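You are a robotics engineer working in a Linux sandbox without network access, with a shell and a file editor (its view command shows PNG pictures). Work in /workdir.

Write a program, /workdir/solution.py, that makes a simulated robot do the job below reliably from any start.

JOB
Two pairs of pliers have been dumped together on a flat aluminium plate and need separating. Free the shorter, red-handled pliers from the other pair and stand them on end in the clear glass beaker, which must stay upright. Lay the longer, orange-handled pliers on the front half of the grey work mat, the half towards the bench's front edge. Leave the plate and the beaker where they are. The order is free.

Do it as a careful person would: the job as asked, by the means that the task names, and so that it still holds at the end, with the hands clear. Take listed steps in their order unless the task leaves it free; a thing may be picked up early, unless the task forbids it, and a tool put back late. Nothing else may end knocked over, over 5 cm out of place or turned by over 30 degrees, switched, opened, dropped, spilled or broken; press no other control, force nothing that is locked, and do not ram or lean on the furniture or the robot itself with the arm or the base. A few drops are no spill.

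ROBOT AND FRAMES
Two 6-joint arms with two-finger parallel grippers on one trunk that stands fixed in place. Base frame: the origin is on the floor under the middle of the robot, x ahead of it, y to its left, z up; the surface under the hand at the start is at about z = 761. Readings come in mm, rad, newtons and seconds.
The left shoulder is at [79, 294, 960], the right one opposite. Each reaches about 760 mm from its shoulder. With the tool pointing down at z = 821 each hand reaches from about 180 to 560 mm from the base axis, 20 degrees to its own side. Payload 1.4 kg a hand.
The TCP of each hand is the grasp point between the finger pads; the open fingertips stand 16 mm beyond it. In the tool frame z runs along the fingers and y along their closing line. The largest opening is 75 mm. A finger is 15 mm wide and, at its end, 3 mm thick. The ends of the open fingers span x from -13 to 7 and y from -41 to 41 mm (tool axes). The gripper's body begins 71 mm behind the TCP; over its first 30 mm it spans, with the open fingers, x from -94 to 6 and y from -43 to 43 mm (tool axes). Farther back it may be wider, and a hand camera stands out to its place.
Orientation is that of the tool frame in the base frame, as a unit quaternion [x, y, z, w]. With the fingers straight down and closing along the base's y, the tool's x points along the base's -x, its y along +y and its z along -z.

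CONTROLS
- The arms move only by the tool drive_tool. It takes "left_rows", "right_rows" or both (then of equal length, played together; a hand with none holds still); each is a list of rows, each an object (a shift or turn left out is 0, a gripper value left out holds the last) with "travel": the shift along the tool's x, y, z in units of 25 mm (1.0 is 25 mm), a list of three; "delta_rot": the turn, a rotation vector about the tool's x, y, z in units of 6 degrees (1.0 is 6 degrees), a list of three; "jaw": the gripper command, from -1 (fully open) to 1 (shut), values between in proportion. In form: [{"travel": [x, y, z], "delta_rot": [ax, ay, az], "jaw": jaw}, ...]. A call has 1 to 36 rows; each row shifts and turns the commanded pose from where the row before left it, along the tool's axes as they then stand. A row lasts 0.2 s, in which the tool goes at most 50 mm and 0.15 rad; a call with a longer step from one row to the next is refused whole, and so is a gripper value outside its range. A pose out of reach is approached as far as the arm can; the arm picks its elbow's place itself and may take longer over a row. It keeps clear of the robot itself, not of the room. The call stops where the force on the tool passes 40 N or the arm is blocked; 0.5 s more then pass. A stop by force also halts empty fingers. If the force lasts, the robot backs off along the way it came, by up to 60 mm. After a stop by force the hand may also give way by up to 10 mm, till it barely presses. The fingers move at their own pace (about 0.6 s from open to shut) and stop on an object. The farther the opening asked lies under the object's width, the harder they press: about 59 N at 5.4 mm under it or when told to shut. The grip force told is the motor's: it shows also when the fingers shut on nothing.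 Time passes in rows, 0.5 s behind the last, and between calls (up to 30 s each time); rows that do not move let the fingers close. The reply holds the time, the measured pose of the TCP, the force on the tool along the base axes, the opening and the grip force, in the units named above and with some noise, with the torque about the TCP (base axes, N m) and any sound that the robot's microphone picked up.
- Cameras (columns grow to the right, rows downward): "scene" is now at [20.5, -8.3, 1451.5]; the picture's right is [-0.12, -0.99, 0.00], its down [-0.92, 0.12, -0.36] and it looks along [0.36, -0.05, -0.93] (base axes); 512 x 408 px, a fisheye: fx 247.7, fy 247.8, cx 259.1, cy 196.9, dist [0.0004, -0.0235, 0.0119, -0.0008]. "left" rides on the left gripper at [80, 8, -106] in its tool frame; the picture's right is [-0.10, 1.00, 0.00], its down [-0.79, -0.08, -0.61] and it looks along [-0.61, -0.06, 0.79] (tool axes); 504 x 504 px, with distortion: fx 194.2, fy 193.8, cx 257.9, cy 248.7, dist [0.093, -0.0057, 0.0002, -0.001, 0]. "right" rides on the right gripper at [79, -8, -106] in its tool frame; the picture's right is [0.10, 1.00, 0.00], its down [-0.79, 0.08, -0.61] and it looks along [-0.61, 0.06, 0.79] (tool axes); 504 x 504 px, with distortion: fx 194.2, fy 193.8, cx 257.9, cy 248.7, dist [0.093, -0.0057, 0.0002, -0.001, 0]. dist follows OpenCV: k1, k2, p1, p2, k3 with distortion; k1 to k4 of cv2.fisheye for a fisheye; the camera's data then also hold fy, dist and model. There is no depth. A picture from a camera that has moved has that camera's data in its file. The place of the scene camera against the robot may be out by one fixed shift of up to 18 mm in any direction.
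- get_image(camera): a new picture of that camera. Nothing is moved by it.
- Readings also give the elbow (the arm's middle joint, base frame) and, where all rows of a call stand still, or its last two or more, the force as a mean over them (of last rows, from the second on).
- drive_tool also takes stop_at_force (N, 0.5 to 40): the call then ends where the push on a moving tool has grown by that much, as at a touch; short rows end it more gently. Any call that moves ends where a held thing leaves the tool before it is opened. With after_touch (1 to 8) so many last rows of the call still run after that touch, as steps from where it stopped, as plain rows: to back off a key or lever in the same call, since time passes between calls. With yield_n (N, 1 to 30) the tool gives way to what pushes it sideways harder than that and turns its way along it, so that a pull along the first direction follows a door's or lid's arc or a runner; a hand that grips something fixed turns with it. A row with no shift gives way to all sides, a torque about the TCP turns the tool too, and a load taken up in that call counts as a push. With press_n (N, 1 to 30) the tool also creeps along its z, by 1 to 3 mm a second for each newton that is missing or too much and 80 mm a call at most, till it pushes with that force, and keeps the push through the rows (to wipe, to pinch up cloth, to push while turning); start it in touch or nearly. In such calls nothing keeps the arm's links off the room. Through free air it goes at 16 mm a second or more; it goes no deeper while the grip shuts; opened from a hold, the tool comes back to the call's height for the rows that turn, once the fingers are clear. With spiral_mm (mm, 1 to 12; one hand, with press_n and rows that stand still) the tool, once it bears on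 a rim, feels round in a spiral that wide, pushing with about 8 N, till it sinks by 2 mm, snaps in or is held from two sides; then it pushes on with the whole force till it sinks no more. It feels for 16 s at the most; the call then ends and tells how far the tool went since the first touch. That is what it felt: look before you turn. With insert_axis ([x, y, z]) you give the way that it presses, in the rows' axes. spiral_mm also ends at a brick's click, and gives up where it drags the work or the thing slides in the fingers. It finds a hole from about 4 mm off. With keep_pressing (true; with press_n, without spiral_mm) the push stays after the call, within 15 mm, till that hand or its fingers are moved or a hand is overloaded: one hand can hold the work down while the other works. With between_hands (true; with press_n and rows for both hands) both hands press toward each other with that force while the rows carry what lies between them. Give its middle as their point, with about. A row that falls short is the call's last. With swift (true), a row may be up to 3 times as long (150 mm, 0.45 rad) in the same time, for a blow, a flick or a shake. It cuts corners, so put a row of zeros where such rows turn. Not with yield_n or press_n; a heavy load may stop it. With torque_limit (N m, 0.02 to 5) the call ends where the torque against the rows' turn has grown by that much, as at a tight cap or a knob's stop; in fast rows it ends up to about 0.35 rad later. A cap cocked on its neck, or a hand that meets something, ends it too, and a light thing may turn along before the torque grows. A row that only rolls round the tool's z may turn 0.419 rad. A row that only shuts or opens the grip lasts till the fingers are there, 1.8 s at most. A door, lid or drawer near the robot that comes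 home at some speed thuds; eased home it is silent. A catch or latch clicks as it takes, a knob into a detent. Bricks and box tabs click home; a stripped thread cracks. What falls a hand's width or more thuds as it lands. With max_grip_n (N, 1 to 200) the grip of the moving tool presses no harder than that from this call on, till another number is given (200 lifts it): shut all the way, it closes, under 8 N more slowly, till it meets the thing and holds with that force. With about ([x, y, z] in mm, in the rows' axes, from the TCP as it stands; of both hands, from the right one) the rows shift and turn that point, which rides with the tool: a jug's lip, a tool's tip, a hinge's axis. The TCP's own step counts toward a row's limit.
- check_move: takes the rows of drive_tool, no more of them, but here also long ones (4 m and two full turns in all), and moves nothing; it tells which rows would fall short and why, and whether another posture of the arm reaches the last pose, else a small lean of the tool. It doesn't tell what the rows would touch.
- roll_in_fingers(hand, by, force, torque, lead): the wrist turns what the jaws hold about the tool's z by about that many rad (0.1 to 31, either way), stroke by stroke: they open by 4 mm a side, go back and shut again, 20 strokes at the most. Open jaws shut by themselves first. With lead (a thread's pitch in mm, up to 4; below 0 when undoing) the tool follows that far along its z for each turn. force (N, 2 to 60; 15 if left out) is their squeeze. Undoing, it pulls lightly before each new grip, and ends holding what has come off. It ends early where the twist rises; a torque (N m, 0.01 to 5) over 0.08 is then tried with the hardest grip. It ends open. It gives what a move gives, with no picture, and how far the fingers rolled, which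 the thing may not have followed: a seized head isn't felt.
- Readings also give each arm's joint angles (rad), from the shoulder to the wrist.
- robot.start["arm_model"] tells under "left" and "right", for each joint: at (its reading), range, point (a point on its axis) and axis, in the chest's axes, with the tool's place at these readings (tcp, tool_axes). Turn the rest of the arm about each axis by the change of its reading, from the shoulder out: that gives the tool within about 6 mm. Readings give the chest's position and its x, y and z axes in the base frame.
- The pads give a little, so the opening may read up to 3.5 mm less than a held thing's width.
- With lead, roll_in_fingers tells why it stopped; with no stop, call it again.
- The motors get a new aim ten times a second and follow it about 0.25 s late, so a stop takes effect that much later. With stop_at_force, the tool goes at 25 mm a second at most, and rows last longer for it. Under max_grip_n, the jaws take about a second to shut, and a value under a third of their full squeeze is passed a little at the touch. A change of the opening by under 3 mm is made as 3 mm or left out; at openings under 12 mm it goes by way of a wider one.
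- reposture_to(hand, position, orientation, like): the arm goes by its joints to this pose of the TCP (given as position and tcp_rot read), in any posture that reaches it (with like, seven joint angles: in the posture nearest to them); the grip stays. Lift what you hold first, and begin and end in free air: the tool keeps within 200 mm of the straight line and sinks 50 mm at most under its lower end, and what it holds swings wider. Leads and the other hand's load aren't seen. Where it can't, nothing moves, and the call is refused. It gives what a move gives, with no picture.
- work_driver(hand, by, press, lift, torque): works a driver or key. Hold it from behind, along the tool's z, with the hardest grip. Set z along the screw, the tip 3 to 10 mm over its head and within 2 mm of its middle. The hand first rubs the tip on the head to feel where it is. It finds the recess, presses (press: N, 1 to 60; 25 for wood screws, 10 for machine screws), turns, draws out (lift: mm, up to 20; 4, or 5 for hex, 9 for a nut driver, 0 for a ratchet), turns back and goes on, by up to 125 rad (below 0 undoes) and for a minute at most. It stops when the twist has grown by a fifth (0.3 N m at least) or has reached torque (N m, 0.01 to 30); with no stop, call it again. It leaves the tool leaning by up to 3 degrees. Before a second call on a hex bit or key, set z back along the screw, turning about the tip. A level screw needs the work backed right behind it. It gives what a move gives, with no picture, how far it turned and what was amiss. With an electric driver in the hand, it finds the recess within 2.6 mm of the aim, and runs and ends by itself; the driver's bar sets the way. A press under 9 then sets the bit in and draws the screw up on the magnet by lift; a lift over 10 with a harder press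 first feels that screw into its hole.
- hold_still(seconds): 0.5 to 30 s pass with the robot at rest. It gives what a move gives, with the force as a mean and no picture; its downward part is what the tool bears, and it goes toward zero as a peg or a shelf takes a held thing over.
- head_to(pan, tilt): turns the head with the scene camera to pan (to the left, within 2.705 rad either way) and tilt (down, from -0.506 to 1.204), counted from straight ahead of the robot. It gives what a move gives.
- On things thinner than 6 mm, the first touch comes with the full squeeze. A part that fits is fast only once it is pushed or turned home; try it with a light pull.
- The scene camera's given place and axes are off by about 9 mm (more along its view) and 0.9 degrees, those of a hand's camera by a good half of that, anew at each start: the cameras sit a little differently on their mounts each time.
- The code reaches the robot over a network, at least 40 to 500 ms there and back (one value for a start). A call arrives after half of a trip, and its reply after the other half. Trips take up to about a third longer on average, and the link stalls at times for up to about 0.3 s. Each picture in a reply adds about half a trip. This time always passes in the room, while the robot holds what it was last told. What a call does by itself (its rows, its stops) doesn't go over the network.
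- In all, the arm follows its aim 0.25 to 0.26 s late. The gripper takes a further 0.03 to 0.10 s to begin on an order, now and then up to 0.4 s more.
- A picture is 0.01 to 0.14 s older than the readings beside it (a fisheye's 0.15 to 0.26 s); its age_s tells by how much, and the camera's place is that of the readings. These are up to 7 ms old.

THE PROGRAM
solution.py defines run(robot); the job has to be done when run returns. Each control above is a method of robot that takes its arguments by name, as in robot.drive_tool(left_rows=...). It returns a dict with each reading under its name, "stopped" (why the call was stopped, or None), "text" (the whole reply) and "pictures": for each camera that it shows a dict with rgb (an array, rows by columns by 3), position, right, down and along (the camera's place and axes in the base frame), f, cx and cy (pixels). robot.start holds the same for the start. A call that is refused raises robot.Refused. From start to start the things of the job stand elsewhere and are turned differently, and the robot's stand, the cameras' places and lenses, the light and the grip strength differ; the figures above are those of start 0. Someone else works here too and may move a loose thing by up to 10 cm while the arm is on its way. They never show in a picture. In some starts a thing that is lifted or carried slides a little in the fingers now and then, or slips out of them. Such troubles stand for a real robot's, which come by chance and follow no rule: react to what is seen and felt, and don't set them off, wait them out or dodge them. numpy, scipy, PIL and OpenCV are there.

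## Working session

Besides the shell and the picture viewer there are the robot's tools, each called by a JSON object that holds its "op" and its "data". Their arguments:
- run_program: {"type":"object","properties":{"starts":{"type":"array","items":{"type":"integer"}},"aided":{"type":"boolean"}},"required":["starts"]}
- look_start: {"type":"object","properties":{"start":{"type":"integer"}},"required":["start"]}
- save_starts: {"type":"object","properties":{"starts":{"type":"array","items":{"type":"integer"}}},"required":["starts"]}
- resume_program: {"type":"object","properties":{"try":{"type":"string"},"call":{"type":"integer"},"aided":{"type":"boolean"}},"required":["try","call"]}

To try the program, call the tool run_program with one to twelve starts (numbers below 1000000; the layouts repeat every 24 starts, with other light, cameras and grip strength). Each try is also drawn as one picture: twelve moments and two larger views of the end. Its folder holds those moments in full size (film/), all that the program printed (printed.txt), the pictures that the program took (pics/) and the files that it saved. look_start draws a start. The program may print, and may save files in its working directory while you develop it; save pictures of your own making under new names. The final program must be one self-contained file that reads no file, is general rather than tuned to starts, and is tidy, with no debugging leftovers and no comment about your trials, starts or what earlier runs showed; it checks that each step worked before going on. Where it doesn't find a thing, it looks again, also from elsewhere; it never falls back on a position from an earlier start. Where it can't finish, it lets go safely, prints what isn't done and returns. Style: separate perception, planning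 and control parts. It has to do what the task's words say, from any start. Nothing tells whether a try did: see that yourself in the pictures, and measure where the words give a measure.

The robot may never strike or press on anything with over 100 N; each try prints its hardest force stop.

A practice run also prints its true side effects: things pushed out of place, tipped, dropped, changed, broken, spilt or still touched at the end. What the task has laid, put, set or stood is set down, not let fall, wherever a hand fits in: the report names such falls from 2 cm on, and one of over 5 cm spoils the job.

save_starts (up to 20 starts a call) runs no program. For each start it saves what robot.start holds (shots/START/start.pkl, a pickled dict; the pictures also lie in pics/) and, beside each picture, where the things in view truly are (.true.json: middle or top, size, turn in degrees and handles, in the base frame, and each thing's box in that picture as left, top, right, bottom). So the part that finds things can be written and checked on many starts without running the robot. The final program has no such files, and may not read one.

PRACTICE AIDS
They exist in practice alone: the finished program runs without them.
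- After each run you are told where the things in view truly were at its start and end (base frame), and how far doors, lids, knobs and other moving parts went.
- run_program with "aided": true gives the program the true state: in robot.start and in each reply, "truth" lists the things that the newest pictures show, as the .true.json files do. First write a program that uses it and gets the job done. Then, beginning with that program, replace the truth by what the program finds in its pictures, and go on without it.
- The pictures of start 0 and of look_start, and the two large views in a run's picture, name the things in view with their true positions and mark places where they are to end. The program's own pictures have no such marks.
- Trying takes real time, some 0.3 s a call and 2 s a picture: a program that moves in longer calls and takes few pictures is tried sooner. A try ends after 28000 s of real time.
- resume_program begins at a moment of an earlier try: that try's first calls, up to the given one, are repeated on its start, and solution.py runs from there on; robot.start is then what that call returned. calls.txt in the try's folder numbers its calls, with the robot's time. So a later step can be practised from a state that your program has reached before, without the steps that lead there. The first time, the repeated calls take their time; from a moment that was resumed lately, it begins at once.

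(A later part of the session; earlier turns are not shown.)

```bash
cd /workdir; cat src/p0_base.py src/p1a_perception.py
```

```text
"""Separate two pairs of pliers: red on end into the beaker, orange onto the mat.

The file has four parts: geometry, perception, planning and control.
Lengths are in mm, angles in rad, poses are 4 x 4 matrices. The "world" is
the base frame as the scene camera sees it; each hand is tied to that world
anew with every picture that it takes.
"""
import itertools
from dataclasses import dataclass, replace
from functools import cached_property, partial

import cv2
import numpy as np
from scipy import ndimage
from scipy.interpolate import CubicSpline
from scipy.spatial import cKDTree
from scipy.spatial.transform import Rotation

# ============================================================================
# Geometry
# ============================================================================

DEG = np.pi / 180
UP = np.array([0.0, 0.0, 1.0])

BENCH_Z = 761.0
MAT_Z = BENCH_Z + 1.0
PLATE_Z = BENCH_Z + 8.0
MAT_SIZE = (368.5, 594.0)
PLATE_SIZE = (130.0, 240.0)
RIM_RADIUS = 34.0
RIM_Z = BENCH_Z + 93.5
BEAKER_DEPTH = 89.5

FULL_OPENING = 75.0
FINGER_THICKNESS = 3.0
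FINGER_END = np.array([[7.0, 0.0, 16.0], [-12.0, 0.0, 16.0]])


def frame(position=(0, 0, 0), turn=(0, 0, 0)):
    """A pose from a position and a rotation vector or matrix."""
    turn = np.asarray(turn, float)
    pose = np.eye(4)
    pose[:3, :3] = turn if turn.ndim == 2 else Rotation.from_rotvec(turn).as_matrix()
    pose[:3, 3] = position
    return pose


def level_frame(x, y, z, yaw=0.0):
    return frame((x, y, z), (0, 0, yaw))


def flattened(pose, z):
    return level_frame(pose[0, 3], pose[1, 3], z, yaw_of(pose))


def shifted(pose, shift):
    """The pose moved along the world's axes."""
    return frame(shift) @ pose


def inverse(pose):
    return np.linalg.inv(pose)


def carry(pose, points):
    """Points given in a pose's own axes, in the axes that the pose is given in."""
    return np.asarray(points, float) @ pose[:3, :3].T + pose[:3, 3]


def unit(vectors):
    vectors = np.asarray(vectors, float)
    return vectors / (np.linalg.norm(vectors, axis=-1, keepdims=True) + 1e-12)


def yaw_of(pose):
    return np.arctan2(pose[1, 0], pose[0, 0])


def turn_between(start, end):
    """The rotation vector from one pose to another, in the first one's axes."""
    return Rotation.from_matrix(start[:3, :3].T @ end[:3, :3]).as_rotvec()


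def gap(first, second):
    """Distance and angle between two poses."""
    return (np.linalg.norm(first[:3, 3] - second[:3, 3]),
            np.linalg.norm(turn_between(first, second)))


def line_between(start, end, step, turn_step):
    """Evenly spaced poses after start, up to and including end."""
    distance, angle = gap(start, end)
    count = max(1, int(np.ceil(max(distance / step, angle / turn_step))))
    share = np.arange(1, count + 1)[:, None] / count
    poses = np.tile(np.eye(4), (count, 1, 1))
    turns = Rotation.from_rotvec(share * turn_between(start, end)).as_matrix()
    poses[:, :3, :3] = start[:3, :3] @ turns
    poses[:, :3, 3] = start[:3, 3] + share * (end[:3, 3] - start[:3, 3])
    return poses


# ============================================================================
# Perception
# ============================================================================

class View:
    """A picture with its camera's model and the colour cues drawn from it."""

    WOOD = (0.17, 0.45)  # log(red / green) and log(green / blue) of the bench

    def __init__(self, picture):
        self.rgb = np.asarray(picture["rgb"])
        axes = np.column_stack([picture["right"], picture["down"], picture["along"]])
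        self.pose = frame(picture["position"], Rotation.from_matrix(axes).as_matrix())
        self.focal = np.array([picture["f"], picture.get("fy", picture["f"])])
        self.middle = np.array([picture["cx"], picture["cy"]])
        self.dist = np.zeros(5)
        given = picture.get("dist", ())
        self.dist[:len(given)] = given
        self.fisheye = picture.get("model") == "fisheye"
        self.open = np.ones(self.rgb.shape[:2], np.float32)

    @property
    def eye(self):
        return self.pose[:3, 3]

    def project(self, points):
        """Pixels of world points; what the lens cannot see lands outside the picture."""
        x, y, z = np.moveaxis((points - self.eye) @ self.pose[:3, :3], -1, 0)
        k = self.dist
        radius = np.hypot(x, y) + 1e-9
        if self.fisheye:
            angle = np.minimum(np.arctan2(radius, z), 1.5)
            s = angle ** 2
            gain = angle * (1 + s * (k[0] + s * (k[1] + s * (k[2] + s * k[3])))) / radius
            u, v = x * gain, y * gain
        else:
            depth = np.maximum(z, radius / 2.2)
            a, b = x / depth, y / depth
            s = a * a + b * b
            gain = 1 + s * (k[0] + s * (k[1] + s * k[4]))
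            u = a * gain + 2 * k[2] * a * b + k[3] * (s + 2 * a * a)
            v = b * gain + k[2] * (s + 2 * b * b) + 2 * k[3] * a * b
        return np.stack([u, v], -1) * self.focal + self.middle

    def silhouette(self, points, margin):
        """The pixels covered by the hull of these world points."""
        mask = np.zeros(self.open.shape, np.uint8)
        hull = cv2.convexHull(np.round(self.project(points)).astype(np.int32))
        cv2.fillConvexPoly(mask, hull, 1)
        cv2.polylines(mask, [hull], True, 1, 2 * margin + 1)
        return mask > 0

    def hide(self, points, margin):
        self.open[self.silhouette(points, margin)] = 0

    @staticmethod
    def sample(image, pixels):
        return ndimage.map_coordinates(image, [pixels[..., 1], pixels[..., 0]], order=1)

    @cached_property
    def _logs(self):
        return np.log(cv2.GaussianBlur(self.rgb.astype(np.float32), (0, 0), 0.6) + 8)

    @cached_property
    def chroma(self):
        """Log colour ratios, freed of the camera's cast by way of the wooden bench."""
        a = self._logs[..., 0] - self._logs[..., 1]
        b = self._logs[..., 1] - self._logs[..., 2]
        wood = (b > 0.22) & (b < 0.8) & (a > -0.15) & (a < 0.4) & (self.light > np.log(90))
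        if wood.sum() < 2000:
            return a, b
        return a - np.median(a[wood]) + self.WOOD[0], b - np.median(b[wood]) + self.WOOD[1]

    @cached_property
    def light(self):
        return self._logs.mean(-1)

    # Each cue is near 1 on its thing and near 0 or below elsewhere.

    @cached_property
    def red(self):
        a, b = self.chroma
        return (a - b - 0.05) / 0.7

    @cached_property
    def orange(self):
        a, b = self.chroma
        return (np.minimum(a, b + 0.1) - 0.2) / 0.35

    @cached_property
    def grey(self):
        a, b = self.chroma
        return np.minimum((0.5 - b - 0.5 * a) / 0.4, 1.3) - 2 * np.maximum(a - 0.35, 0)

    @cached_property
    def dark(self):
        return 1 - np.exp(self.light) / 130

    @cached_property
    def line(self):
        """Thin lines that are darker than what lies on both sides of them."""
        size = 5 if self.fisheye else 9
        kernel = cv2.getStructuringElement(cv2.MORPH_ELLIPSE, (size, size))
        depth = cv2.morphologyEx(self.light, cv2.MORPH_BLACKHAT, kernel)
        return np.tanh(depth / (0.15 if self.fisheye else 0.4))

    def edges(self, shape, pixels, across, radius):
        """How far along `across` the shape's edge lies from each pixel, and if there is one."""
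        steps = np.arange(-radius - 2, radius + 2.01, 0.25)
        probes = pixels[:, None] + steps[:, None] * across[:, None]
        profile = self.sample(getattr(self, shape.cue), probes)
        if shape.cue == "line":
            strength = ndimage.gaussian_filter1d(profile, 4, axis=1)
        else:
            strength = -12 * ndimage.gaussian_filter1d(profile, 3, axis=1, order=1)
            strength *= np.roll(profile, 8, axis=1) > shape.inside
        blocked = ndimage.minimum_filter1d(self.sample(self.open, probes), 13, axis=1) < 0.99
        strength[blocked] = 0
        favour = (np.abs(steps) <= radius) * (1 - 0.4 * (steps / radius) ** 2)
        best = np.clip((np.minimum(strength, 2) * favour).argmax(1), 1, len(steps) - 2)
        before, peak, after = (strength[np.arange(len(best)), best + i] for i in (-1, 0, 1))
        fine = (after - before) / np.maximum(4 * peak - 2 * before - 2 * after, 1e-6)
        return steps[best] + 0.25 * np.clip(fine, -1, 1), peak > 0.2, ~blocked[:, len(steps) // 2]


class Outline:
    """A rigid shape, given by points on its edge, their outward normals and their tangents."""

    def __init__(self, cue, points, normals, tangents=None, inside=0.4):
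        self.cue, self.inside = cue, inside
        self.points, self.normals = np.asarray(points, float), np.asarray(normals, float)
        self.tangents = np.cross(self.normals, UP) if tangents is None else unit(tangents)

    def outline(self, eye):
        return self.points, self.normals, self.tangents

    def splayed(self, points, splay):
        return points

    @classmethod
    def joined(cls, parts):
        """One shape from several, each given with its pose."""
        points = np.vstack([carry(pose, part.points) for part, pose in parts])
        normals = np.vstack([part.normals @ pose[:3, :3].T for part, pose in parts])
        return cls(parts[0][0].cue, points, normals)

    @classmethod
    def rectangle(cls, size, spacing):
        corners = np.array([[-1, -1, 0], [1, -1, 0], [1, 1, 0], [-1, 1, 0]]) * [*size, 0] / 2
        points, normals = [], []
        for start, end in zip(corners, np.roll(corners, -1, axis=0)):
            for share in np.linspace(0.04, 0.96, int(np.linalg.norm(end - start) / spacing)):
                points.append(start + share * (end - start))
                normals.append(np.cross(unit(end - start), UP))
        return cls("grey", points, normals)

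    @classmethod
    def ring(cls, radius):
        angles = np.linspace(0, 2 * np.pi, 72, endpoint=False)
        normals = np.column_stack([np.cos(angles), np.sin(angles), 0 * angles])
        return cls("line", radius * normals, normals)

    @classmethod
    def fingertips(cls, opening):
        """The fingers' ends as the hand's camera sees them, in the tool's axes."""
        strokes = [((4, 0, 16), (-6, 0, 16), (0, -1, 0), 4),
                   ((-11, 0, 13), (-27, 0, -2), (0, -1, 0), 6),
                   ((7, 3.6, 12), (6, 7.5, -12), (0, 1, 0), 10),
                   ((7, 1.3, 16), (7, 1.9, 16), (1, 0, 1), 3)]
        points, normals, tangents = [], [], []
        for side in (np.array([1, 1, 1]), np.array([1, -1, 1])):
            for start, end, normal, count in strokes:
                points += list((np.linspace(start, end, count) + (0, opening / 2, 0)) * side)
                normals += [unit(normal) * side] * count
                tangents += [np.subtract(end, start) * side] * count
        return cls("dark", points, normals, tangents, inside=-0.3)


class Pliers:
    """A kind of pliers, known by its two coloured handles.

    Its x runs toward the head, its z stands square on its flat side, and its origin
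    lies midway between the handles. Each handle may be splayed outward about the pivot.
    """

    inside = 0.25
    HALF_THICKNESS = 7.0

    def __init__(self, cue, end, collar, pivot, spread, radius, head):
        self.cue, self.end, self.collar, self.pivot, self.head = cue, end, collar, pivot, head
        self.tip = head[-1][0]
        stations = np.linspace(end, collar, len(spread))
        self.spread = CubicSpline(stations, spread)
        self.radius = CubicSpline(stations, radius)

    def width(self, x, splay=0.0):
        """Across both handles or, well beyond them, across the head."""
        if x > self.collar + 15:
            half = np.interp(x, *np.transpose(self.head))
        else:
            x = np.clip(x, self.end, self.collar)
            half = self.spread(x) + self.radius(x)
        return 2 * float(half + abs(self.pivot - x) * np.tan(splay))

    def splayed(self, points, splay):
        x, y, z = (points - (self.pivot, 0, 0)).T
        angle = -splay * np.sign(y) * (x < 0)
        cos, sin = np.cos(angle), np.sin(angle)
        return np.column_stack([self.pivot + x * cos - y * sin, x * sin + y * cos, z])

    def outline(self, eye):
        x = np.linspace(self.end + 7, self.collar - 4, 20)
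        points, normals = [], []
        for side in (1, -1):
            middles = np.column_stack([x, side * self.spread(x), 0 * x])
            along = np.column_stack([1 + 0 * x, side * self.spread(x, 1), 0 * x])
            across = unit(np.cross(along, middles - eye))
            axes = np.column_stack([self.radius(x), self.radius(x), self.HALF_THICKNESS + 0 * x])
            bulge = axes * unit(axes * across)
            points += [middles + bulge, middles - bulge]
            normals += [across, -across]

            cap = np.array([self.end + 5, side * self.spread(self.end), 0])
            sideways = unit(np.cross(cap - eye, (1, 0, 0)))
            back = unit(np.cross(cap - eye, sideways))
            fan = unit([back + k * sideways for k in (-0.6, -0.2, 0.2, 0.6)])
            axes = np.array([5, self.radius(self.end), self.HALF_THICKNESS])
            points.append(cap + axes * unit(axes * fan))
            normals.append(fan)

            points.append([(self.collar, side * self.spread(self.collar) + y, 5) for y in (-2, 0, 2)])
            normals.append([(1, 0, 0)] * 3)
        points, normals = np.vstack(points), np.vstack(normals)
        return points, normals, unit(np.cross(normals, points - eye))

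    @cached_property
    def parts(self):
        """The head and the two handles, each by points on its hull."""
        handle = np.array([(x, self.spread(x) + side * self.radius(x), 0)
                           for x in np.linspace(self.end, self.collar, 6) for side in (-1, 1)])
        head = self.footprint[self.footprint[:, 0] >= self.collar]
        return [np.vstack([part + self.HALF_THICKNESS * UP, part - self.HALF_THICKNESS * UP])
                for part in (head, handle, handle * (1, -1, 1))]

    @cached_property
    def rods(self):
        """Points along the middle of the shut pair's handles and jaws."""
        x = np.arange(self.end + 5, self.tip, 4.0)
        y = np.where(x < self.collar, self.spread(x),
                     np.interp(x, *np.transpose(self.head)) - self.HALF_THICKNESS)
        return np.vstack([np.column_stack([x, side * y, 0 * x]) for side in (1, -1)])

    @cached_property
    def footprint(self):
        """Points along the shut pair's outer edges and middle."""
        handles = [(x, self.width(x) / 2) for x in np.linspace(self.end, self.collar, 8)]
        return np.array([(x, side * half, 0) for x, half in handles + self.head for side in (-1, 0, 1)])


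RED = Pliers("red", end=-50.6, collar=51.2, pivot=81.5, spread=(20.3, 20.8, 20.3, 17.7, 13.2),
             radius=(6.1, 6.4, 6.4, 6.8, 8.5), head=[(75, 14), (100, 12), (122, 7)])
ORANGE = Pliers("orange", end=-80.3, collar=87.6, pivot=117.0, spread=(21.7, 22.5, 22.1, 19.0, 13.7),
                radius=(6.2, 6.4, 6.2, 7.0, 9.0), head=[(112, 20), (137, 25), (162, 24)])
PLATE = Outline.rectangle(PLATE_SIZE, 6)
MAT = Outline.rectangle(MAT_SIZE, 10)
RIM = Outline.ring(RIM_RADIUS)


@dataclass
class Placed:
    """A shape at a pose, and how well a picture bears that out."""

    shape: object
    pose: np.ndarray
    splay: float = 0.0
    hits: int = 0       # outline points that lie on an edge
    visible: int = 0    # outline points that the picture could show

    def sound(self, share, hits):
        return self.hits >= max(hits, share * self.visible)

    def at(self, pose):
        return replace(self, pose=pose)

    def points(self, own_points):
        return carry(self.pose, self.shape.splayed(own_points, self.splay))

    @property
    def footprint(self):
        return self.points(self.shape.footprint)


def best_of(matches):
    return max(matches, key=lambda match: match.hits)


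def leeway(xy, z, tilt, yaw, splay=0.01):
    """How far a fit may stray: mm in and out of the shape's plane, then degrees."""
    return np.array([xy, xy, z, tilt * DEG, tilt * DEG, yaw * DEG, splay * DEG])


def search(view, guess, reach, turns, cell=2.0):
    """Slide and turn a shape in its own plane; the best place for each turn, best first."""
    shape = guess.shape
    points, normals, _ = shape.outline(1e4 * UP)
    points = shape.splayed(points, guess.splay)
    if shape.cue == "line":
        taps, weights = [points, points - 7 * normals, points + 7 * normals], [1, -0.5, -0.5]
    else:
        taps, weights = [points - 4 * normals, points + 4 * normals], [1, -1]
    weights = np.repeat(weights, len(points)).astype(np.float32)
    taps = np.vstack(taps)

    border = int(np.linalg.norm(taps[:, :2], axis=1).max() / cell) + 2
    half = (np.broadcast_to(reach, 2) / cell).astype(int)
    x, y = np.meshgrid(*(np.arange(-h - border, h + border + 1) * cell for h in half), indexing="ij")
    pixels = view.project(carry(guess.pose, np.stack([x, y, 0 * x], -1)))
    neutral = 0.0 if shape.cue == "line" else 0.5
    plane = view.sample((np.clip(getattr(view, shape.cue), 0, 1) - neutral) * view.open, pixels)

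    found = []
    for turn in turns:
        score = np.zeros(2 * half + 1, np.float32)
        cells = np.round(carry(level_frame(0, 0, 0, turn), taps)[:, :2] / cell).astype(int) + border
        for (i, j), weight in zip(cells, weights):
            score += weight * plane[i:i + score.shape[0], j:j + score.shape[1]]
        best = (np.unravel_index(score.argmax(), score.shape) - half) * cell
        found.append((score.max(), guess.at(guess.pose @ level_frame(*best, 0, turn))))
    return [place for _, place in sorted(found, key=lambda entry: -entry[0])]


def fit(view, guess, stray, radii, start=None):
    """Adjust a shape's pose and splay till its outline lies on the picture's edges.

    `stray` is a leeway round the guess; each radius (pixels) is one round of looking for edges.
    """
    shape = guess.shape
    state = np.zeros(7)
    if start is not None:
        state[:6] = np.r_[carry(inverse(guess.pose), start[:3, 3]), turn_between(guess.pose, start)]
    stiffness = np.diag(1 / stray ** 2)
    nudges = np.diag([0.05] * 3 + [0.0005] * 4)

    def pose_at(values):
        return guess.pose @ frame(values[:3], values[3:6])

    def pixels_of(points, values):
        return view.project(carry(pose_at(values), shape.splayed(points, guess.splay + values[6])))

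    for radius in radii:
        points, normals, tangents = shape.outline(carry(inverse(pose_at(state)), view.eye))
        pixels = pixels_of(points, state)
        across = unit(pixels_of(points + tangents, state) - pixels)[:, ::-1] * (1, -1)
        across *= np.sign((across * (pixels_of(points + normals, state) - pixels)).sum(1))[:, None]
        shift, found, visible = view.edges(shape, pixels, across, radius)
        goals, across, points = (pixels + shift[:, None] * across)[found], across[found], points[found]

        def misses(values):
            return ((pixels_of(points, values) - goals) * across).sum(1)

        for _ in range(4):
            miss = misses(state)
            slope = np.column_stack([(misses(state + n) - miss) / n.sum() for n in nudges])
            weighted = slope.T / (1 + (miss / max(0.5, radius / 4)) ** 2)
            state = state - np.linalg.solve(weighted @ slope + stiffness,
                                            weighted @ miss + stiffness @ state)
    hits = int((np.abs(misses(state)) < 1.2).sum())
    return Placed(shape, pose_at(state), guess.splay + state[6], hits, int(visible.sum()))


def locate(view, guess, reach, turns, stray, radii, cell=2.0, tries=3):
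    """Search for a shape round a guess, and refine the best places found."""
    places = search(view, guess, reach, np.asarray(turns) * DEG, cell)
    return best_of([fit(view, place, stray, radii) for place in places[:tries]])
```

```bash
cd /workdir; cat src/p1b_survey.py src/p1c_hand.py
```

```text
# -- The scene camera's picture -----------------------------------------------

@dataclass
class Scene:
    """What the scene camera shows; the plate and the beaker's rim are None if it does not."""

    mat: np.ndarray
    plate: np.ndarray
    rim: np.ndarray
    lying: dict
    red_stands: bool
    clutter: np.ndarray


def head_down(azimuth):
    """The red pliers on end, with their tip at the origin and their underside toward azimuth."""
    return (level_frame(0, 0, 0, azimuth) @ frame(turn=(0, np.pi / 2, 0))
            @ frame((-RED.tip, 0, 0), (np.pi, 0, 0)))


def beaker_points(rim, loaded):
    """Points on the beaker's wall and, if it is loaded, round the pliers that stick out."""
    heights = np.arange(BENCH_Z - RIM_Z, 95 if loaded else 1, 8.5)
    return carry(rim, np.vstack([RIM.points[::3] * (1 + max(z, 0) / 80) + z * UP for z in heights]))


def ground_under(pair, plate):
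    """The height of the plate or the bench under each point of a pair's footprint."""
    if plate is None:
        return np.full(len(pair.footprint), BENCH_Z)
    on_plate = np.abs(carry(inverse(plate), pair.footprint)[:, :2]) < np.array(PLATE_SIZE) / 2
    return np.where(on_plate.all(1), PLATE_Z, BENCH_Z)


def over(under, upper):
    """Which points of one pair's footprint lie over another pair."""
    return cKDTree(under.footprint).query(upper.footprint)[0] < 18


def find_lying(view, pliers, plate, other=None):
    """Look all over the bench for a pair that lies flat, maybe on top of the other one."""
    stray = leeway(5, 2, 3, 5, 2)
    matches = []
    for splay in np.array([0, 4, 8, 13]) * DEG:
        guess = Placed(pliers, level_frame(420, 30, PLATE_Z + 8), splay)
        matches.append(locate(view, guess, (280, 500), range(0, 360, 6), stray, (3, 2, 1.5), 3, 5))
        if matches[-1].sound(0.8, 50):
            break
    match = best_of(matches)
    if not match.sound(0.6, 50):
        return None
    support = ground_under(match, plate)
    if other is not None:
        support[over(other, match)] = other.pose[2, 3] + 4
    z = support.mean() + 8
    sight = match.pose[:3, 3] - view.eye
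    pose = flattened(shifted(match.pose, sight * (z - match.pose[2, 3]) / sight[2]), z)
    return fit(view, match.at(pose), stray, (2, 1.5))


def wholeness(view, rim):
    """How clearly a ring shows in its weakest third; cable loops and busy things score low."""
    on, inside, outside = (view.sample(view.line, view.project(carry(rim, RIM.points * scale)))
                           for scale in (1, 0.75, 1.25))
    beside = (inside + outside) / 2
    shown = np.clip((on - beside) / 0.3, 0, 1)
    return ndimage.uniform_filter1d(shown, len(shown) // 3, mode="wrap").min() - 2 * np.median(beside)


def find_beaker(view, last_rim):
    """The beaker's rim: whole and anywhere on the bench, or else partly hidden where it last was."""
    def ring_near(pose, reach):
        return locate(view, Placed(RIM, pose), reach, [0], leeway(5, 2, 0.3, 0.01), (2, 1.5))

    rims = [ring_near(level_frame(x, y, RIM_Z), 60).pose
            for x in range(200, 561, 120) for y in range(-480, 481, 120)]
    rim = max(rims, key=lambda pose: wholeness(view, pose))
    if wholeness(view, rim) > 0.25:
        return flattened(rim, RIM_Z)
    return last_rim if last_rim is not None and ring_near(last_rim, 12).sound(0.4, 0) else None


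def standing_hits(view, rim):
    """How well the picture bears out that the red pliers stand head down inside a rim."""
    x, y = np.mgrid[-140:141:2, -140:141:2]
    red = view.sample(view.red, view.project(carry(rim, np.stack([x, y, 12 + 0 * x], -1)))) > 0.2
    if red.sum() < 50 or np.hypot(np.median(x[red]), np.median(y[red])) > RIM_RADIUS + 9:
        return 0
    foot = shifted(rim, -BEAKER_DEPTH * UP)
    stray = np.array([3, 6, 6, 0.3, 0.15, 0.15, 0.06])
    hits = 0
    for lean in [np.zeros(3), *(16 * DEG * RIM.normals[::12])]:
        for spin in np.arange(0, 180, 30) * DEG:
            pose = foot @ frame(-45 * np.cross(lean, UP), lean) @ head_down(spin)
            hits = max(hits, fit(view, Placed(RED, pose, 7 * DEG), stray, (4, 2, 1.5)).hits)
    return hits


def pale_streaks(view, region):
    """Thin, pale things that stand out of the grain on an even surface."""
    ground = ndimage.median_filter(view.light, 9)
    rise = ndimage.gaussian_filter(view.light - ground, 0.7)
    even = ndimage.minimum_filter(view.light, 9) > ground - 0.2
    inner = ndimage.binary_erosion(region, iterations=6)
    return inner & even & (rise > max(0.03, 6.5 * np.median(np.abs(rise[inner]))))


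def bare_pixels(view, mat):
    """Where the scene camera sees nothing but bench or mat, lit or in shadow."""
    (a, b), light = view.chroma, view.light
    on_mat = view.silhouette(carry(mat, MAT.points), 2)
    usual_a, usual_b, usual_light = (np.median(image[on_mat]) for image in (a, b, light))
    mat_like = on_mat & (np.abs(a - usual_a) < 0.25) & (np.abs(b - usual_b) < 0.25)
    wood_like = (a > 0.02) & (a < 0.28) & (b > 0.2) & (b < 0.7)
    speckled = np.abs(light - ndimage.median_filter(light, 7)) > 0.11
    pale = on_mat & (light - ndimage.median_filter(light, 21) > 0.16) & (light > usual_light + 0.15)
    taken = ~(mat_like | wood_like) | speckled | pale | (light < usual_light - 1.1)
    taken |= ndimage.binary_dilation(pale_streaks(view, on_mat))
    return cv2.morphologyEx(taken.astype(np.uint8), cv2.MORPH_CLOSE, np.ones((5, 5))) == 0


def clutter_points(view, bare):
    """Points that things standing on the bench may take up, judged by their silhouettes."""
    x, y = np.meshgrid(np.arange(130, 860, 6.0), np.arange(-560, 640, 6.0), indexing="ij")

    def seen(image, z):
        return view.sample(image, view.project(np.stack([x, y, z + 0 * x], -1)))

    lit = bare & (view.light > np.median(view.light[bare]) - 0.5)
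    front_edge = x[np.argmax(seen(1.0 * lit, BENCH_Z).mean(1) > 0.6), 0]
    standing = x > front_edge + 20
    points = [np.column_stack([x[~standing], y[~standing], BENCH_Z + 0 * x[~standing]])]
    for level in range(30):
        z = BENCH_Z + 2 + 10 * level
        if level % 4 == 3:
            standing = ndimage.binary_dilation(standing)  # things may widen toward the top
        standing &= seen(1.0 * bare, z) < 0.6
        points.append(np.column_stack([x[standing], y[standing], z + 0 * x[standing]]))
    return np.vstack(points)


def read_scene(view, last_mat=None, last_rim=None):
    """Find the things of the job; the mat levels the picture and anchors the world."""
    match = locate(view, Placed(MAT, level_frame(650, 150, MAT_Z)), (200, 350), range(-20, 21, 2),
                   leeway(20, 20, 1.5, 3), (4, 3, 2, 2), 3)
    if not match.sound(0.5, 70):
        return None
    mat = flattened(match.pose, MAT_Z)
    if last_mat is not None and gap(mat, last_mat)[0] < 20:
        mat = last_mat
    view.pose = mat @ inverse(match.pose) @ view.pose
    bare = bare_pixels(view, mat)

    match = locate(view, Placed(PLATE, level_frame(380, 50, PLATE_Z)), (200, 300), range(-90, 90, 4),
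                   leeway(10, 1, 0.3, 5), (3, 2, 2), 3)
    plate = flattened(match.pose, PLATE_Z) if match.sound(0.6, 60) else None
    if plate is not None:
        bare |= view.silhouette(carry(plate, PLATE.points), 3)

    orange = find_lying(view, ORANGE, plate)
    red = find_lying(view, RED, plate, orange)
    rim = find_beaker(view, last_rim)
    red_stands = rim is not None and standing_hits(view, rim) > (32 if red is None else red.hits)
    if rim is not None:
        bare |= view.silhouette(beaker_points(rim, red_stands), 2)
    lying = {pair.shape: pair for pair in (orange, None if red_stands else red) if pair}
    for pair in lying.values():
        bare |= view.silhouette(pair.footprint, 4)
    return Scene(mat, plate, rim, lying, red_stands, clutter_points(view, bare))


# -- The hands' pictures ------------------------------------------------------

def find_fingers(view, tool, opening):
    """Where the hand's camera sees its own fingers; `tool` is where they should be."""
    guess = Placed(Outline.fingertips(opening), tool)
    starts = [tool @ frame((0.8 * up, side, 0.6 * up)) for up in (-10, 0, 10) for side in (-5, 0, 5)]
    match = best_of([fit(view, guess, leeway(8, 8, 0.01, 0.01), (6, 4, 2, 2), start) for start in starts])
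    return match if match.sound(0, 34) else None


def hide_gripper(view, tool, opening):
    finger = np.array([(7, 0, 16), (-8, 0, 16), (7, 3, 16), (7, 0, -58), (2, 27, -58),
                       (-94, 0, -65), (-94, 20, -65)]) + (0, opening / 2, 0)
    body = [(x, y, z) for x in (6, -94) for y in (-55, 55) for z in (-66, -100)]
    for part in (finger, finger * (1, -1, 1), body):
        view.hide(carry(tool, part), 3)


def hide_pliers(view, pair):
    for part in pair.shape.parts:
        view.hide(pair.points(part), 2)


def find_held(view, tool, load):
    """Where a pair sits in the fingers: as before, unless it has clearly slid or sagged.

    A load is a pair of pliers whose pose is given in the tool's axes.
    """
    before = fit(view, load.at(tool @ load.pose),
                 np.array([0.5, 2, 0.5, DEG, DEG, 5 * DEG, 0.3 * DEG]), (5, 3, 2, 2))
    stray = np.array([15, 2, 4, 4 * DEG, 15 * DEG, 6 * DEG, 0.3 * DEG])
    matches = []
    for sag in np.array([0, -12, 12, -25, 25]) * DEG:
        guess = load.at(tool @ frame(turn=(0, sag, 0)) @ load.pose)
        matches.append(locate(view, guess, (40, 4), [0], stray, (8, 5, 3, 2, 2), tries=1))
        if matches[-1].sound(0.8, 25):
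            break
    slid = best_of(matches)
    match = slid if slid.hits > before.hits + 0.15 * before.visible else before
    return match if match.sound(0.5, 22) else None


def find_near(view, pair, reach, tilt):
    """A lying pair, up to `reach` and about `tilt` degrees from where it is expected."""
    stray = leeway(8, 1.5 + tilt / 2, tilt, 5, 1.5)
    stray[4] = min(tilt, 4) * DEG  # a pair rolls far more readily than it pitches
    match = best_of([locate(view, pair.at(pair.pose @ frame(turn=(roll * DEG, 0, 0))), reach,
                            range(-12, 13, 4), stray, (8, 5, 3, 2, 2))
                     for roll in ((0, -14, 14) if tilt > 5 else (0,))])
    return match if match.sound(0.65, 30) else None


def find_plate(view, plate):
    match = locate(view, Placed(PLATE, plate), 50, range(-8, 9, 4), leeway(20, 15, 4, 4), (14, 8, 4, 2, 2))
    return match if match.sound(0.7, 40) else None


def find_ground(view, scene, spot):
    """Where a spot on the bench appears to be, judged by the edges of mat and plate."""
    parts = [(shape, inverse(spot) @ pose) for shape, pose in ((MAT, scene.mat), (PLATE, scene.plate))
             if pose is not None]
    guess = Placed(Outline.joined(parts), spot)
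    match = best_of([fit(view, guess, leeway(6, 6, 3, 3), (first, 10, 5, 3, 2)) for first in (10, 18, 28)])
    return match if match.sound(0.5, 22) else None


def find_rim(view, rim, reach):
    """The beaker's rim, up to `reach` from where it is expected, sideways or in height.

    The darkest ring counts, since the beaker's wall and its shadow also show as faint lines.
    """
    def darkness(ring):
        return view.sample(view.line * view.open, view.project(ring.points(RIM.points))).sum()

    guess, matches = Placed(RIM, rim), []
    for rise in np.linspace(-reach, reach, 1 + 2 * int(reach / 9)) * 0.8:
        start = search(view, guess.at(shifted(rim, rise * UP)), reach, [0], 1.5)[0]
        matches.append(fit(view, guess, leeway(reach / 2, reach / 3, 2.5, 0.01), (7, 4, 3, 2, 2), start.pose))
    match = max(matches, key=darkness)
    return match if match.sound(0.65, 25) or match.sound(0.85, 18) else None
```

```bash
cd /workdir; cat src/p2_planning.py
```

```text
# ============================================================================
# Planning
# ============================================================================

GRIP_DEPTH = {"handles": 7.5, "joint": 6.0, "head": 6.0}  # of the fingertips under the pair's middle
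HOVER = 100.0        # height over a thing from which the hand first looks at it
SKIM = 20.0          # height at which the fingers clear a pair that lies flat
WIDE_SPLAY = 4 * DEG  # handles that are splayed further are shut before they are gripped
FAIR = 0.2           # a rating that will do

# Where along a pair it may be gripped, and by how many degrees the fingers' slanted back
# edges may be tipped toward it; each with the best rating that such a grip can earn.
GRIP_PLACES = {(RED, "handles"): ((12, 2.0), (4, 0.9), (-6, 0.6), (30, 0.5), (-22, 0.4), (46, 0.3), (-36, 0.3)),
               (RED, "joint"): ((82, 0.6),),
               (RED, "head"): ((96, 0.9), (106, 0.5)),
               (ORANGE, "handles"): ((50, 2.0), (30, 0.95), (66, 0.9), (8, 0.6), (82, 0.3), (-15, 0.2)),
               (ORANGE, "head"): ((88, 0.9), (95, 0.6))}
GRIP_TILTS = {RED: ((25, 2.0), (30, 2.0), (20, 0.95), (12, 0.9), (0, 0.9), (-10, 0.5), (-22, 0.3)),
              ORANGE: ((12, 2.0), (24, 2.0), (0, 0.9), (-10, 0.5), (-22, 0.3))}

# The parts by which a pair hangs safely in the fingers.
FIRM_PARTS = {RED: ("handles", "joint", "head"), ORANGE: ("handles",)}

# By how many degrees a pair may be set down with one handle first, and the best rating for that.
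LAY_ROLLS = ((0, 2.0), (8, 0.95), (15, 0.85))

# Balls (x, y, z, radius) in the tool's axes that cover one finger and the gripper's body.
FINGER_BALLS = np.array([(0, 1, 12, 6), (-5, 6, -15, 10), (-5, 16, -50, 12),
                         (-40, 8, -25, 10), (-45, 14, -55, 12), (-85, 8, -62, 12)], float)
BODY_BALLS = np.array([(x, y, -85, 20) for x in (-12, -44, -76) for y in (-26, 26)]
                      + [(-44, 0, -120, 38), (-44, 0, -165, 40), (80, 0, -106, 28), (35, 0, -120, 22)])

TRUNK = np.array([(130, y, z) for y in range(-400, 401, 20) for z in range(760, 981, 20)], float)


def angle_about(axis, start, end):
    """The turn about an axis that brings one direction nearest to another."""
    start, end = (v - (v @ axis)[..., None] * axis for v in (start, end))
    return np.arctan2(np.cross(start, end) @ axis, (start * end).sum(-1))


class Arm:
    """The kinematics of one arm, for many poses at a time."""

    JOINTS = [0, 1, 3, 4, 5, 6]
    HARMLESS = np.array([0, 0, 0, 0, 0, 0.08])  # by how much each joint may fall short

    def __init__(self, start, side):
        model = start["arm_model"][side]
        chest = frame(start["chest position"], np.transpose(start["chest axes"]))
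        self.zero = np.array(model["at"])[self.JOINTS]
        self.low, self.high = np.array(model["range"])[self.JOINTS].T
        self.points = carry(chest, np.array(model["point"])[self.JOINTS])
        self.axes = unit(np.array(model["axis"])[self.JOINTS] @ chest[:3, :3].T)
        self.home = chest @ frame(model["tcp"], Rotation.from_matrix(
            np.transpose(model["tool_axes"])).as_matrix())
        self.wrist = self.points[5] + self.axes[5] * ((self.points[4] - self.points[5]) @ self.axes[5])

        # Balls that cover the forearm and the wrist's motor, and the joint that carries each.
        elbow, hinge = self.points[2:4]
        motor = self.wrist + 60 * unit(self.points[4] - self.wrist)
        self.balls = np.vstack([np.linspace(elbow, hinge, 6), motor, motor + (hinge - self.wrist) * 0.6])
        self.radii = np.array([45, 42, 40, 40, 40, 45, 40, 34])
        self.carriers = [2] * 6 + [3] * 2

    def _swing(self, joint, angles):
        poses = np.tile(np.eye(4), (len(angles), 1, 1))
        poses[:, :3, :3] = Rotation.from_rotvec(angles[:, None] * self.axes[joint]).as_matrix()
        poses[:, :3, 3] = self.points[joint] - poses[:, :3, :3] @ self.points[joint]
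        return poses

    def forward(self, joints):
        """The tool's poses, and the centres of the arm's balls."""
        swings = (self._swing(joint, angles) for joint, angles in enumerate((joints - self.zero).T))
        motions = list(itertools.accumulate(swings, np.matmul))
        centres = [motions[joint][:, :3, :3] @ ball + motions[joint][:, :3, 3]
                   for joint, ball in zip(self.carriers, self.balls)]
        return motions[-1] @ self.home, np.stack(centres, axis=1)

    def solve(self, poses):
        """The joint angles for tool poses, and how far they stay from the arm's limits."""
        base, pitch, yaw, roll = self.axes[[0, 1, 4, 5]]
        shoulder, elbow, hinge = self.points[1:4]
        motion = poses @ inverse(self.home)
        wrist = motion[:, :3, :3] @ self.wrist + motion[:, :3, 3]
        pan = angle_about(base, self.wrist - self.points[0], wrist - self.points[0])
        motion = self._swing(0, -pan) @ motion

        pointing = motion[:, :3, :3] @ roll
        at_home = angle_about(yaw, pitch, roll)
        sway = np.sign(at_home) * np.arccos(np.clip(pointing @ pitch, -1, 1)) - at_home
        swayed = self._swing(4, sway)[:, :3, :3]
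        dip = angle_about(pitch, swayed @ roll, pointing)
        dipped = self._swing(1, dip)[:, :3, :3]
        spin = angle_about(roll, yaw, np.swapaxes(dipped @ swayed, 1, 2) @ motion[:, :3, :3] @ yaw)

        goal = motion[:, :3, :3] @ self.wrist + motion[:, :3, 3] + dipped @ (hinge - self.wrist)
        upper, fore, span = (np.linalg.norm(np.cross(v, pitch), axis=-1)
                             for v in (elbow - shoulder, hinge - elbow, goal - shoulder))
        bend = np.arccos(np.clip((span ** 2 - upper ** 2 - fore ** 2) / (2 * upper * fore), -1, 1))
        at_home = angle_about(pitch, elbow - shoulder, hinge - elbow)
        flex = np.sign(at_home) * bend - at_home
        flexed = self._swing(2, flex)[:, :3, :3] @ (hinge - elbow) + elbow
        lift = angle_about(pitch, flexed - shoulder, goal - shoulder)

        signs = np.sign(self.axes[1:4] @ pitch)
        joints = self.zero + np.column_stack(
            [pan, signs[0] * lift, signs[1] * flex, signs[2] * (dip - lift - flex), sway, spin])
        middle = (self.low + self.high) / 2
        joints = middle + (joints - middle + np.pi) % (2 * np.pi) - np.pi
        margin = (np.minimum(joints - self.low, self.high - joints) + self.HARMLESS).min(1)
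        return joints, np.minimum(margin, (bend - 0.25) / 2)

    def within_limits(self, poses):
        """The nearest poses that the joints allow, keeping the place rather than the turn."""
        allowed = np.array(poses)
        for _ in range(2):
            allowed[:, :3, 3] = np.array(poses)[:, :3, 3]
            joints = self.solve(allowed)[0]
            limited = np.clip(joints, self.low + 0.035, self.high - 0.035)
            beyond = (limited != joints).any(1)
            allowed[beyond] = self.forward(limited)[0][beyond]
        return allowed


def grips_on(pair, part):
    """Poses of the tool on a pair, each with the best rating that it can earn.

    The fingers lie square on the handles, but stay level on the narrow parts. With facing 1
    the hand's camera is on the side of the head, with -1 on that of the handles; only from
    there does it see the handles while the fingers are over the narrow parts.
    """
    facings = (1, -1) if part == "handles" else (-1,)
    for (place, by_place), facing, (tilt, by_tilt) in itertools.product(
            GRIP_PLACES[pair.shape, part], facings, GRIP_TILTS[pair.shape]):
        seat = frame((place, 0, 0))
        if part != "handles":
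            seat = inverse(pair.pose) @ level_frame(*carry(pair.pose, (place, 0, 0)), yaw_of(pair.pose))
        pose = frame(turn=np.diag([facing, -facing, -1.0])) @ frame(turn=(0, tilt * DEG, 0))
        ends = carry(pose, FINGER_END)
        shift = (-ends[:, 0].mean(), 0, -GRIP_DEPTH[part] - ends[:, 2].min())
        yield seat @ shifted(pose, shift), min(by_place, by_tilt)


def rods_beside(pairs, tool):
    """Where points of these pairs lie on the closing line, and how deep inside a finger's outline."""
    rods = np.vstack([np.empty((0, 3))] + [pair.points(pair.shape.rods) for pair in pairs])
    x, y, z = carry(inverse(tool), rods).T
    (front, _, end), (back, _, _) = FINGER_END
    return y, np.min([front - x, end - z, (x - back + end - z) / np.sqrt(2)], axis=0)


def finger_places(pair, others, tool, width):
    """Rating, opening and sideways shift with which the fingers best get down beside a width.

    Another pair must not be caught as they shut, be it by one finger deep beside it or by
    both. Where it lies deep it is better missed, but a finger that lands on it is low enough.
    """
    out = width / 2 + np.arange(2, 24, 0.5)
    own, own_depth = rods_beside([pair], tool)
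    other, depth = rods_beside(others, tool)
    ratings, swept = [], []
    for side in (1, -1):
        clear, landing = (
            np.abs(side * np.r_[own[own_depth > -8], other[depth > least]] - out[:, None]).min(1, initial=30)
            - Pliers.HALF_THICKNESS - FINGER_THICKNESS / 2 for least in (-8, 0))
        ratings.append(np.maximum(soft_cap((clear - 1) / 3), 0.4 * soft_cap((landing - 1) / 3)))
        in_the_way = (side * other > width / 2 - 5) & (side * other < out[:, None])
        swept.append(np.where(in_the_way, depth, -20).max(1, initial=-20))
    free = (np.maximum.outer(*swept) < 3.5) * np.interp(np.minimum.outer(*swept), [-7, -3], [1, 0.1])
    openings, shifts = out[:, None] + out - FINGER_THICKNESS, (out[:, None] - out) / 2
    fitting = (openings <= min(width + 30, FULL_OPENING)) & (np.abs(shifts) <= 9)
    rating = np.minimum.outer(*ratings) * free * fitting
    best = np.unravel_index(np.argmax(rating - 0.001 * np.abs(shifts)), rating.shape)
    return rating[best], openings[best], shifts[best]


def held_width(load):
    """The width of what lies between the fingers."""
    return load.shape.width(inverse(load.pose)[0, 3], load.splay)


def centred(load):
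    """A load as it sits once the fingers have shut on it."""
    middle = carry(load.pose, (inverse(load.pose)[0, 3], 0, 0))
    return Placed(load.shape, shifted(load.pose, (0, -middle[1], 0)))


def upright_dip(load):
    """How far the fingers point down while the red pliers in them hang head down."""
    return np.arcsin(load.pose[2, 0])


def at_beaker(mouth, load, shift, dip=None):
    """The tool's pose with the red pliers' tip at a shift from the beaker's mouth.

    The mouth's x points away from the hand. A dip turns the hand's camera toward the rim.
    """
    lean = 0 if dip is None else dip - upright_dip(load)
    swing = frame(RED.tip * UP, (0, lean, 0)) @ frame(-RED.tip * UP)
    return mouth @ frame(shift) @ swing @ head_down(0) @ inverse(load.pose)


def first_look(mouth, load, side=0):
    """Where the hand first looks past the red pliers at the rim, from straight before it or from a side."""
    return at_beaker(mouth, load, (-50 - 15 * abs(side), 45 * side, 42), 37 * DEG)


def last_look(mouth, load, side=0):
    """Where it looks again before they go in."""
    return at_beaker(mouth, load, (-40 - 5 * abs(side), 22 * side, 22 + 5 * abs(side)), 30 * DEG)


def park_pose(side):
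    """Where a hand is out of the scene camera's way."""
    sign = 1 if side == "left" else -1
    return level_frame(255, sign * 410, 1035, sign * 225 * DEG) @ frame(turn=(np.pi, 0, 0))


def staged(poses):
    """Where the hand waits before it comes in low, from the robot's side, to lay a thing down."""
    return shifted(poses, (-45, 0, 55))


def on_front_half(pair, mat):
    x, y, _ = carry(inverse(mat), pair.footprint).T
    return x.min() > -MAT_SIZE[0] / 2 - 6 and x.max() < 6 and np.abs(y).max() < MAT_SIZE[1] / 2


def piled(scene):
    """Whether the red pliers lie on the orange ones."""
    return len(scene.lying) == 2 and over(scene.lying[ORANGE], scene.lying[RED])[1::3].any()


def over_pile(scene, tool):
    """Whether the fingers, at this pose, have the lower pair of a pile under them."""
    return piled(scene) and cKDTree(scene.lying[ORANGE].footprint).query(tool[:3, 3])[0] < 55


def astride(pair, scene):
    """Whether the beaker stands between a pair's handles, so that they must not be shut."""
    if scene.rim is None:
        return False
    x, y, _ = carry(inverse(pair.pose), scene.rim[:3, 3])
    return pair.shape.end - RIM_RADIUS < x < pair.shape.collar and abs(y) < 20


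def resting_height(pair, scene):
    """The height of a pair's middle if it lies flat on one surface, else None."""
    ground = ground_under(pair, scene.plate)
    if piled(scene) or np.mean(ground == np.median(ground)) < 0.8:
        return None
    return np.median(ground) + 7.5


def hand_balls(opening=FULL_OPENING):
    finger = FINGER_BALLS + (0, opening / 2, 0, 0)
    return np.vstack([finger, finger * (1, -1, 1, 1), BODY_BALLS])


def load_balls(load):
    return np.column_stack([load.footprint, np.full(len(load.footprint), 6)])


def soft_cap(rating):
    return np.minimum(rating, 0.9 + 0.1 * rating)


@dataclass
class Grip:
    """A hand's pose on a pair, and the opening with which it gets there."""

    hand: object
    part: str
    pose: np.ndarray
    opening: float
    rating: float


class Planner:
    """Chooses grips, resting places and routes in one surveyed scene.

    Choices are rated by their tightest margin: 1 is comfortable, 0 is no margin at all.
    """

    def __init__(self, scene, hands):
        self.scene, self.hands = scene, hands
        beaker = [] if scene.rim is None else [beaker_points(scene.rim, scene.red_stands)]
        self.without_beaker = cKDTree(np.vstack([scene.clutter, TRUNK]))
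        self.everything = cKDTree(np.vstack([scene.clutter, TRUNK] + beaker))
        self.known_spots = {}

    def room(self, hand, joints, balls, obstacles, floor=-np.inf):
        """The least free space round the arm's and the tool's balls, per set of joint angles."""
        poses, on_arm = hand.arm.forward(joints)
        centres = balls[:, :3] @ np.swapaxes(poses[:, :3, :3], 1, 2) + poses[:, None, :3, 3]
        centres = np.concatenate([centres, on_arm], axis=1) + hand.offset
        radii = np.r_[balls[:, 3], hand.arm.radii]
        distance = np.minimum(obstacles.query(centres, distance_upper_bound=85)[0], 85)
        return (np.minimum(distance, centres[..., 2] - floor) - radii).min(1)

    def rate(self, hand, stages, balls, obstacles, rating, bar):
        """Lower the ratings of choices by how well the hand takes up their poses in all stages."""
        rating = np.array(rating, float)
        for with_room in (False, True):
            for poses in stages:
                alive = np.flatnonzero(rating > bar)
                if not len(alive):
                    return rating
                joints, margin = hand.arm.solve(shifted(poses[alive], -hand.offset))
                if with_room:
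                    share = (self.room(hand, joints, balls, obstacles) - 2) / 23
                else:
                    share = margin / 0.2
                rating[alive] = np.minimum(rating[alive], soft_cap(share))
        return rating

    def reach(self, hand, tools, opening, rating, bar=0.0):
        """The same for coming down from above to these poses with open fingers."""
        stages = [tools, shifted(tools, HOVER * UP)]
        return self.rate(hand, stages, hand_balls(opening), self.everything, rating, bar)

    def route(self, hand, goal):
        """Poses, as the arm reads them, that lead to a goal clear of all things; or None."""
        arm = hand.arm
        ends = arm.solve(np.array([hand.reading, shifted(goal, -hand.offset)]))[0]
        ends = np.clip(ends, arm.low, arm.high)
        balls = hand_balls(hand.opening)
        if hand.load is not None:
            balls = np.vstack([balls, load_balls(hand.load)])
        share = np.linspace(0, 1, 31)

        def room(joints):
            return self.room(hand, joints, balls, self.everything, floor=PLATE_Z + 15)

        first, last = np.minimum(room(ends) - 3, 30)
        needed = np.interp(share, [0, 0.4, 0.6, 1], [first, 30, 30, last])
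        scatter = np.random.default_rng(0).normal(size=(400, 6)) * np.linspace(0, 0.6, 400)[:, None]
        best, best_slack = None, -12
        for via in np.clip(ends.mean(0) + scatter, arm.low + 0.1, arm.high - 0.1):
            joints = np.clip(CubicSpline([0, 0.5, 1], [ends[0], via, ends[1]])(share), arm.low, arm.high)
            slack = (room(joints) - needed).min()
            if slack > best_slack:
                best, best_slack = joints, slack
            if slack >= 0:
                break
        return None if best is None else arm.forward(CubicSpline(share, best)(np.linspace(0, 1, 200)))[0]

    def stand(self, hand, load, bar=0.0):
        """Rating, and the beaker's mouth as turned for the hand."""
        if self.scene.rim is None:
            return 0.0, None
        azimuths = np.arange(-180, 180, 7.5) * DEG
        mouths = np.array([level_frame(*self.scene.rim[:3, 3], azimuth) for azimuth in azimuths])
        bottoms = at_beaker(mouths, load, -BEAKER_DEPTH * UP)
        over_rim = carry(bottoms[0], [*FINGER_END, (-45, 0, -17)])[:, 2].min() - RIM_Z
        ceiling = soft_cap(min((over_rim - 2) / 8, (upright_dip(load) - 0.1) / 0.2))
        stages = [bottoms, first_look(mouths, load), last_look(mouths, load),
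                  at_beaker(mouths, load, 20 * UP), bottoms @ frame((0, 0, -60))]
        ratings = self.rate(hand, stages, hand_balls(), self.without_beaker, np.full(len(mouths), ceiling), bar)
        return ratings.max(), mouths[ratings.argmax()]

    def spots(self, pliers, area, size, yaws, flat_things):
        """Poses of the pliers lying inside a rectangle, rated by their distance from edges and things."""
        cell, border = 4.0, 8.0
        half = np.array(size) / 2 + border
        x, y = np.meshgrid(*(np.arange(-h, h + 1, cell) for h in half), indexing="ij")
        ground = carry(area, np.stack([x, y, 0 * x], -1))
        ground[..., 2] = BENCH_Z + 2
        others = [pair.footprint for pair in self.scene.lying.values() if pair.shape is not pliers]
        things = cKDTree(np.vstack([self.everything.data, *others, *flat_things]))
        from_things = np.minimum(things.query(ground, distance_upper_bound=60)[0], 60)
        from_edges = np.minimum(half[0] - np.abs(x), half[1] - np.abs(y)) - border
        free = soft_cap(np.minimum((from_things - 3) / 13, (from_edges + 3) / 16))
        places = np.random.default_rng(0).permutation(np.column_stack([x[free > 0], y[free > 0]]))
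        poses, ratings = [], []
        for yaw in np.asarray(yaws) * DEG:
            fitting, rating = places, np.full(len(places), 2.0)
            for point in carry(level_frame(0, 0, 0, yaw), pliers.footprint[::-1])[:, :2]:
                cells = (fitting + point + half).T / cell
                rating = np.minimum(rating, ndimage.map_coordinates(free, cells, order=1))
                fitting, rating = fitting[rating > 0.05], rating[rating > 0.05]
            for index in np.argsort(-np.minimum(rating, 1), kind="stable")[:150]:
                poses.append(area @ level_frame(*fitting[index], Pliers.HALF_THICKNESS + 1, yaw))
                ratings.append(rating[index])
        return np.reshape(poses, (-1, 4, 4)), np.array(ratings)

    @cached_property
    def mat_spots(self):
        """Resting places for the orange pliers on the mat's front half."""
        front_half = self.scene.mat @ frame((-MAT_SIZE[0] / 4, 0, 0))
        return self.spots(ORANGE, front_half, (MAT_SIZE[0] / 2, MAT_SIZE[1] - 50), range(0, 360, 4), [])

    def bench_spots(self, pliers):
        """Places on the bench before the mat; best are those from which a hand can finish."""
        if pliers not in self.known_spots:
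            plate = self.scene.plate
            covered = [] if plate is None else [carry(plate, PLATE.points * s) for s in np.linspace(0, 1, 12)]
            area = level_frame(340, -20, BENCH_Z)
            poses, ratings = self.spots(pliers, area, (240, 880), range(0, 360, 15), covered)
            grip = next(grips_on(Placed(pliers, frame()), "handles"))[0]
            load = Placed(pliers, inverse(grip))
            onward = [self.reach(hand, poses @ grip, FULL_OPENING, np.minimum(ratings, self.finish(hand, load)))
                      for hand in self.hands]
            self.known_spots[pliers] = poses, np.max([ratings / 10, *onward], axis=0)
        return self.known_spots[pliers]

    def lay(self, hand, load, spots, bar=0.0):
        """Rating and pose for setting the load down on the best of these resting places."""
        flat, ratings = spots
        best = (0.0, None)
        for roll, ceiling in LAY_ROLLS if len(flat) else ():
            toward_robot = Rotation.from_rotvec(np.outer(np.sign(flat[:, 0, 1]), (roll * DEG, 0, 0)))
            poses = shifted(flat, 22 * np.sin(roll * DEG) * UP)
            poses[:, :3, :3] = flat[:, :3, :3] @ toward_robot.as_matrix()
            tools = poses @ inverse(load.pose)
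            stages = [tools, shifted(tools, SKIM * UP), staged(tools)]
            rating = self.rate(hand, stages, hand_balls(held_width(load) + 10), self.everything,
                               np.minimum(ratings, ceiling), bar)
            if rating.max() > bar:
                best, bar = (rating.max(), poses[rating.argmax()]), rating.max() + 0.03
        return best

    def finish(self, hand, load, bar=0.0):
        """The rating for bringing a load to where it belongs."""
        if load.shape is RED:
            return self.stand(hand, load, bar)[0]
        return self.lay(hand, load, self.mat_spots, bar)[0]

    def put_aside(self, hand, load, bar=0.0):
        """The rating for laying a load on the bench."""
        return self.lay(hand, load, self.bench_spots(load.shape), bar)[0]

    def best_grip(self, hands, pair, part, sequel=None):
        """The best grip on a part of a pair, or None; sequel(hand, load, bar) rates what follows."""
        others = [other for other in self.scene.lying.values() if other.shape is not pair.shape]
        best, bar = None, 0.03
        for grip, ceiling in grips_on(pair, part):
            load = pair.at(inverse(grip))
            play, opening, shift = finger_places(pair, others, pair.pose @ grip, held_width(load))
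            grip = grip @ frame((0, shift, 0))
            for hand in hands:
                rating = self.reach(hand, pair.pose @ grip[None], opening, [min(ceiling, play)], bar)[0]
                if sequel and rating > bar:
                    rating = min(rating, sequel(hand, centred(load), bar))
                if rating > bar:
                    best, bar = Grip(hand, part, grip, opening, rating), rating + 0.03
        return best

    def squeeze(self, hands, pair):
        """The best grip for just shutting a pair, or None."""
        grips = filter(None, [self.best_grip(hands, pair, part) for part in ("handles", "head")])
        return max(grips, key=lambda grip: grip.rating, default=None)

    def choose(self, hands, pair, misses):
        """A grip that serves to the end, or else the best one for putting the pair aside.

        `misses` lists the parts on which a grip has just failed; those are trusted less.
        """
        def trust(grip):
            return grip.rating * 0.15 ** misses.count(grip.part) if grip else 0

        if astride(pair, self.scene):
            return self.best_grip(hands, pair, "joint", self.put_aside)
        grips = [self.best_grip(hands, pair, "handles", self.finish)]
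        if trust(grips[0]) < FAIR:
            grips += [self.best_grip(hands, pair, part, self.put_aside) for part in FIRM_PARTS[pair.shape]]
        return max(grips, key=trust)
```

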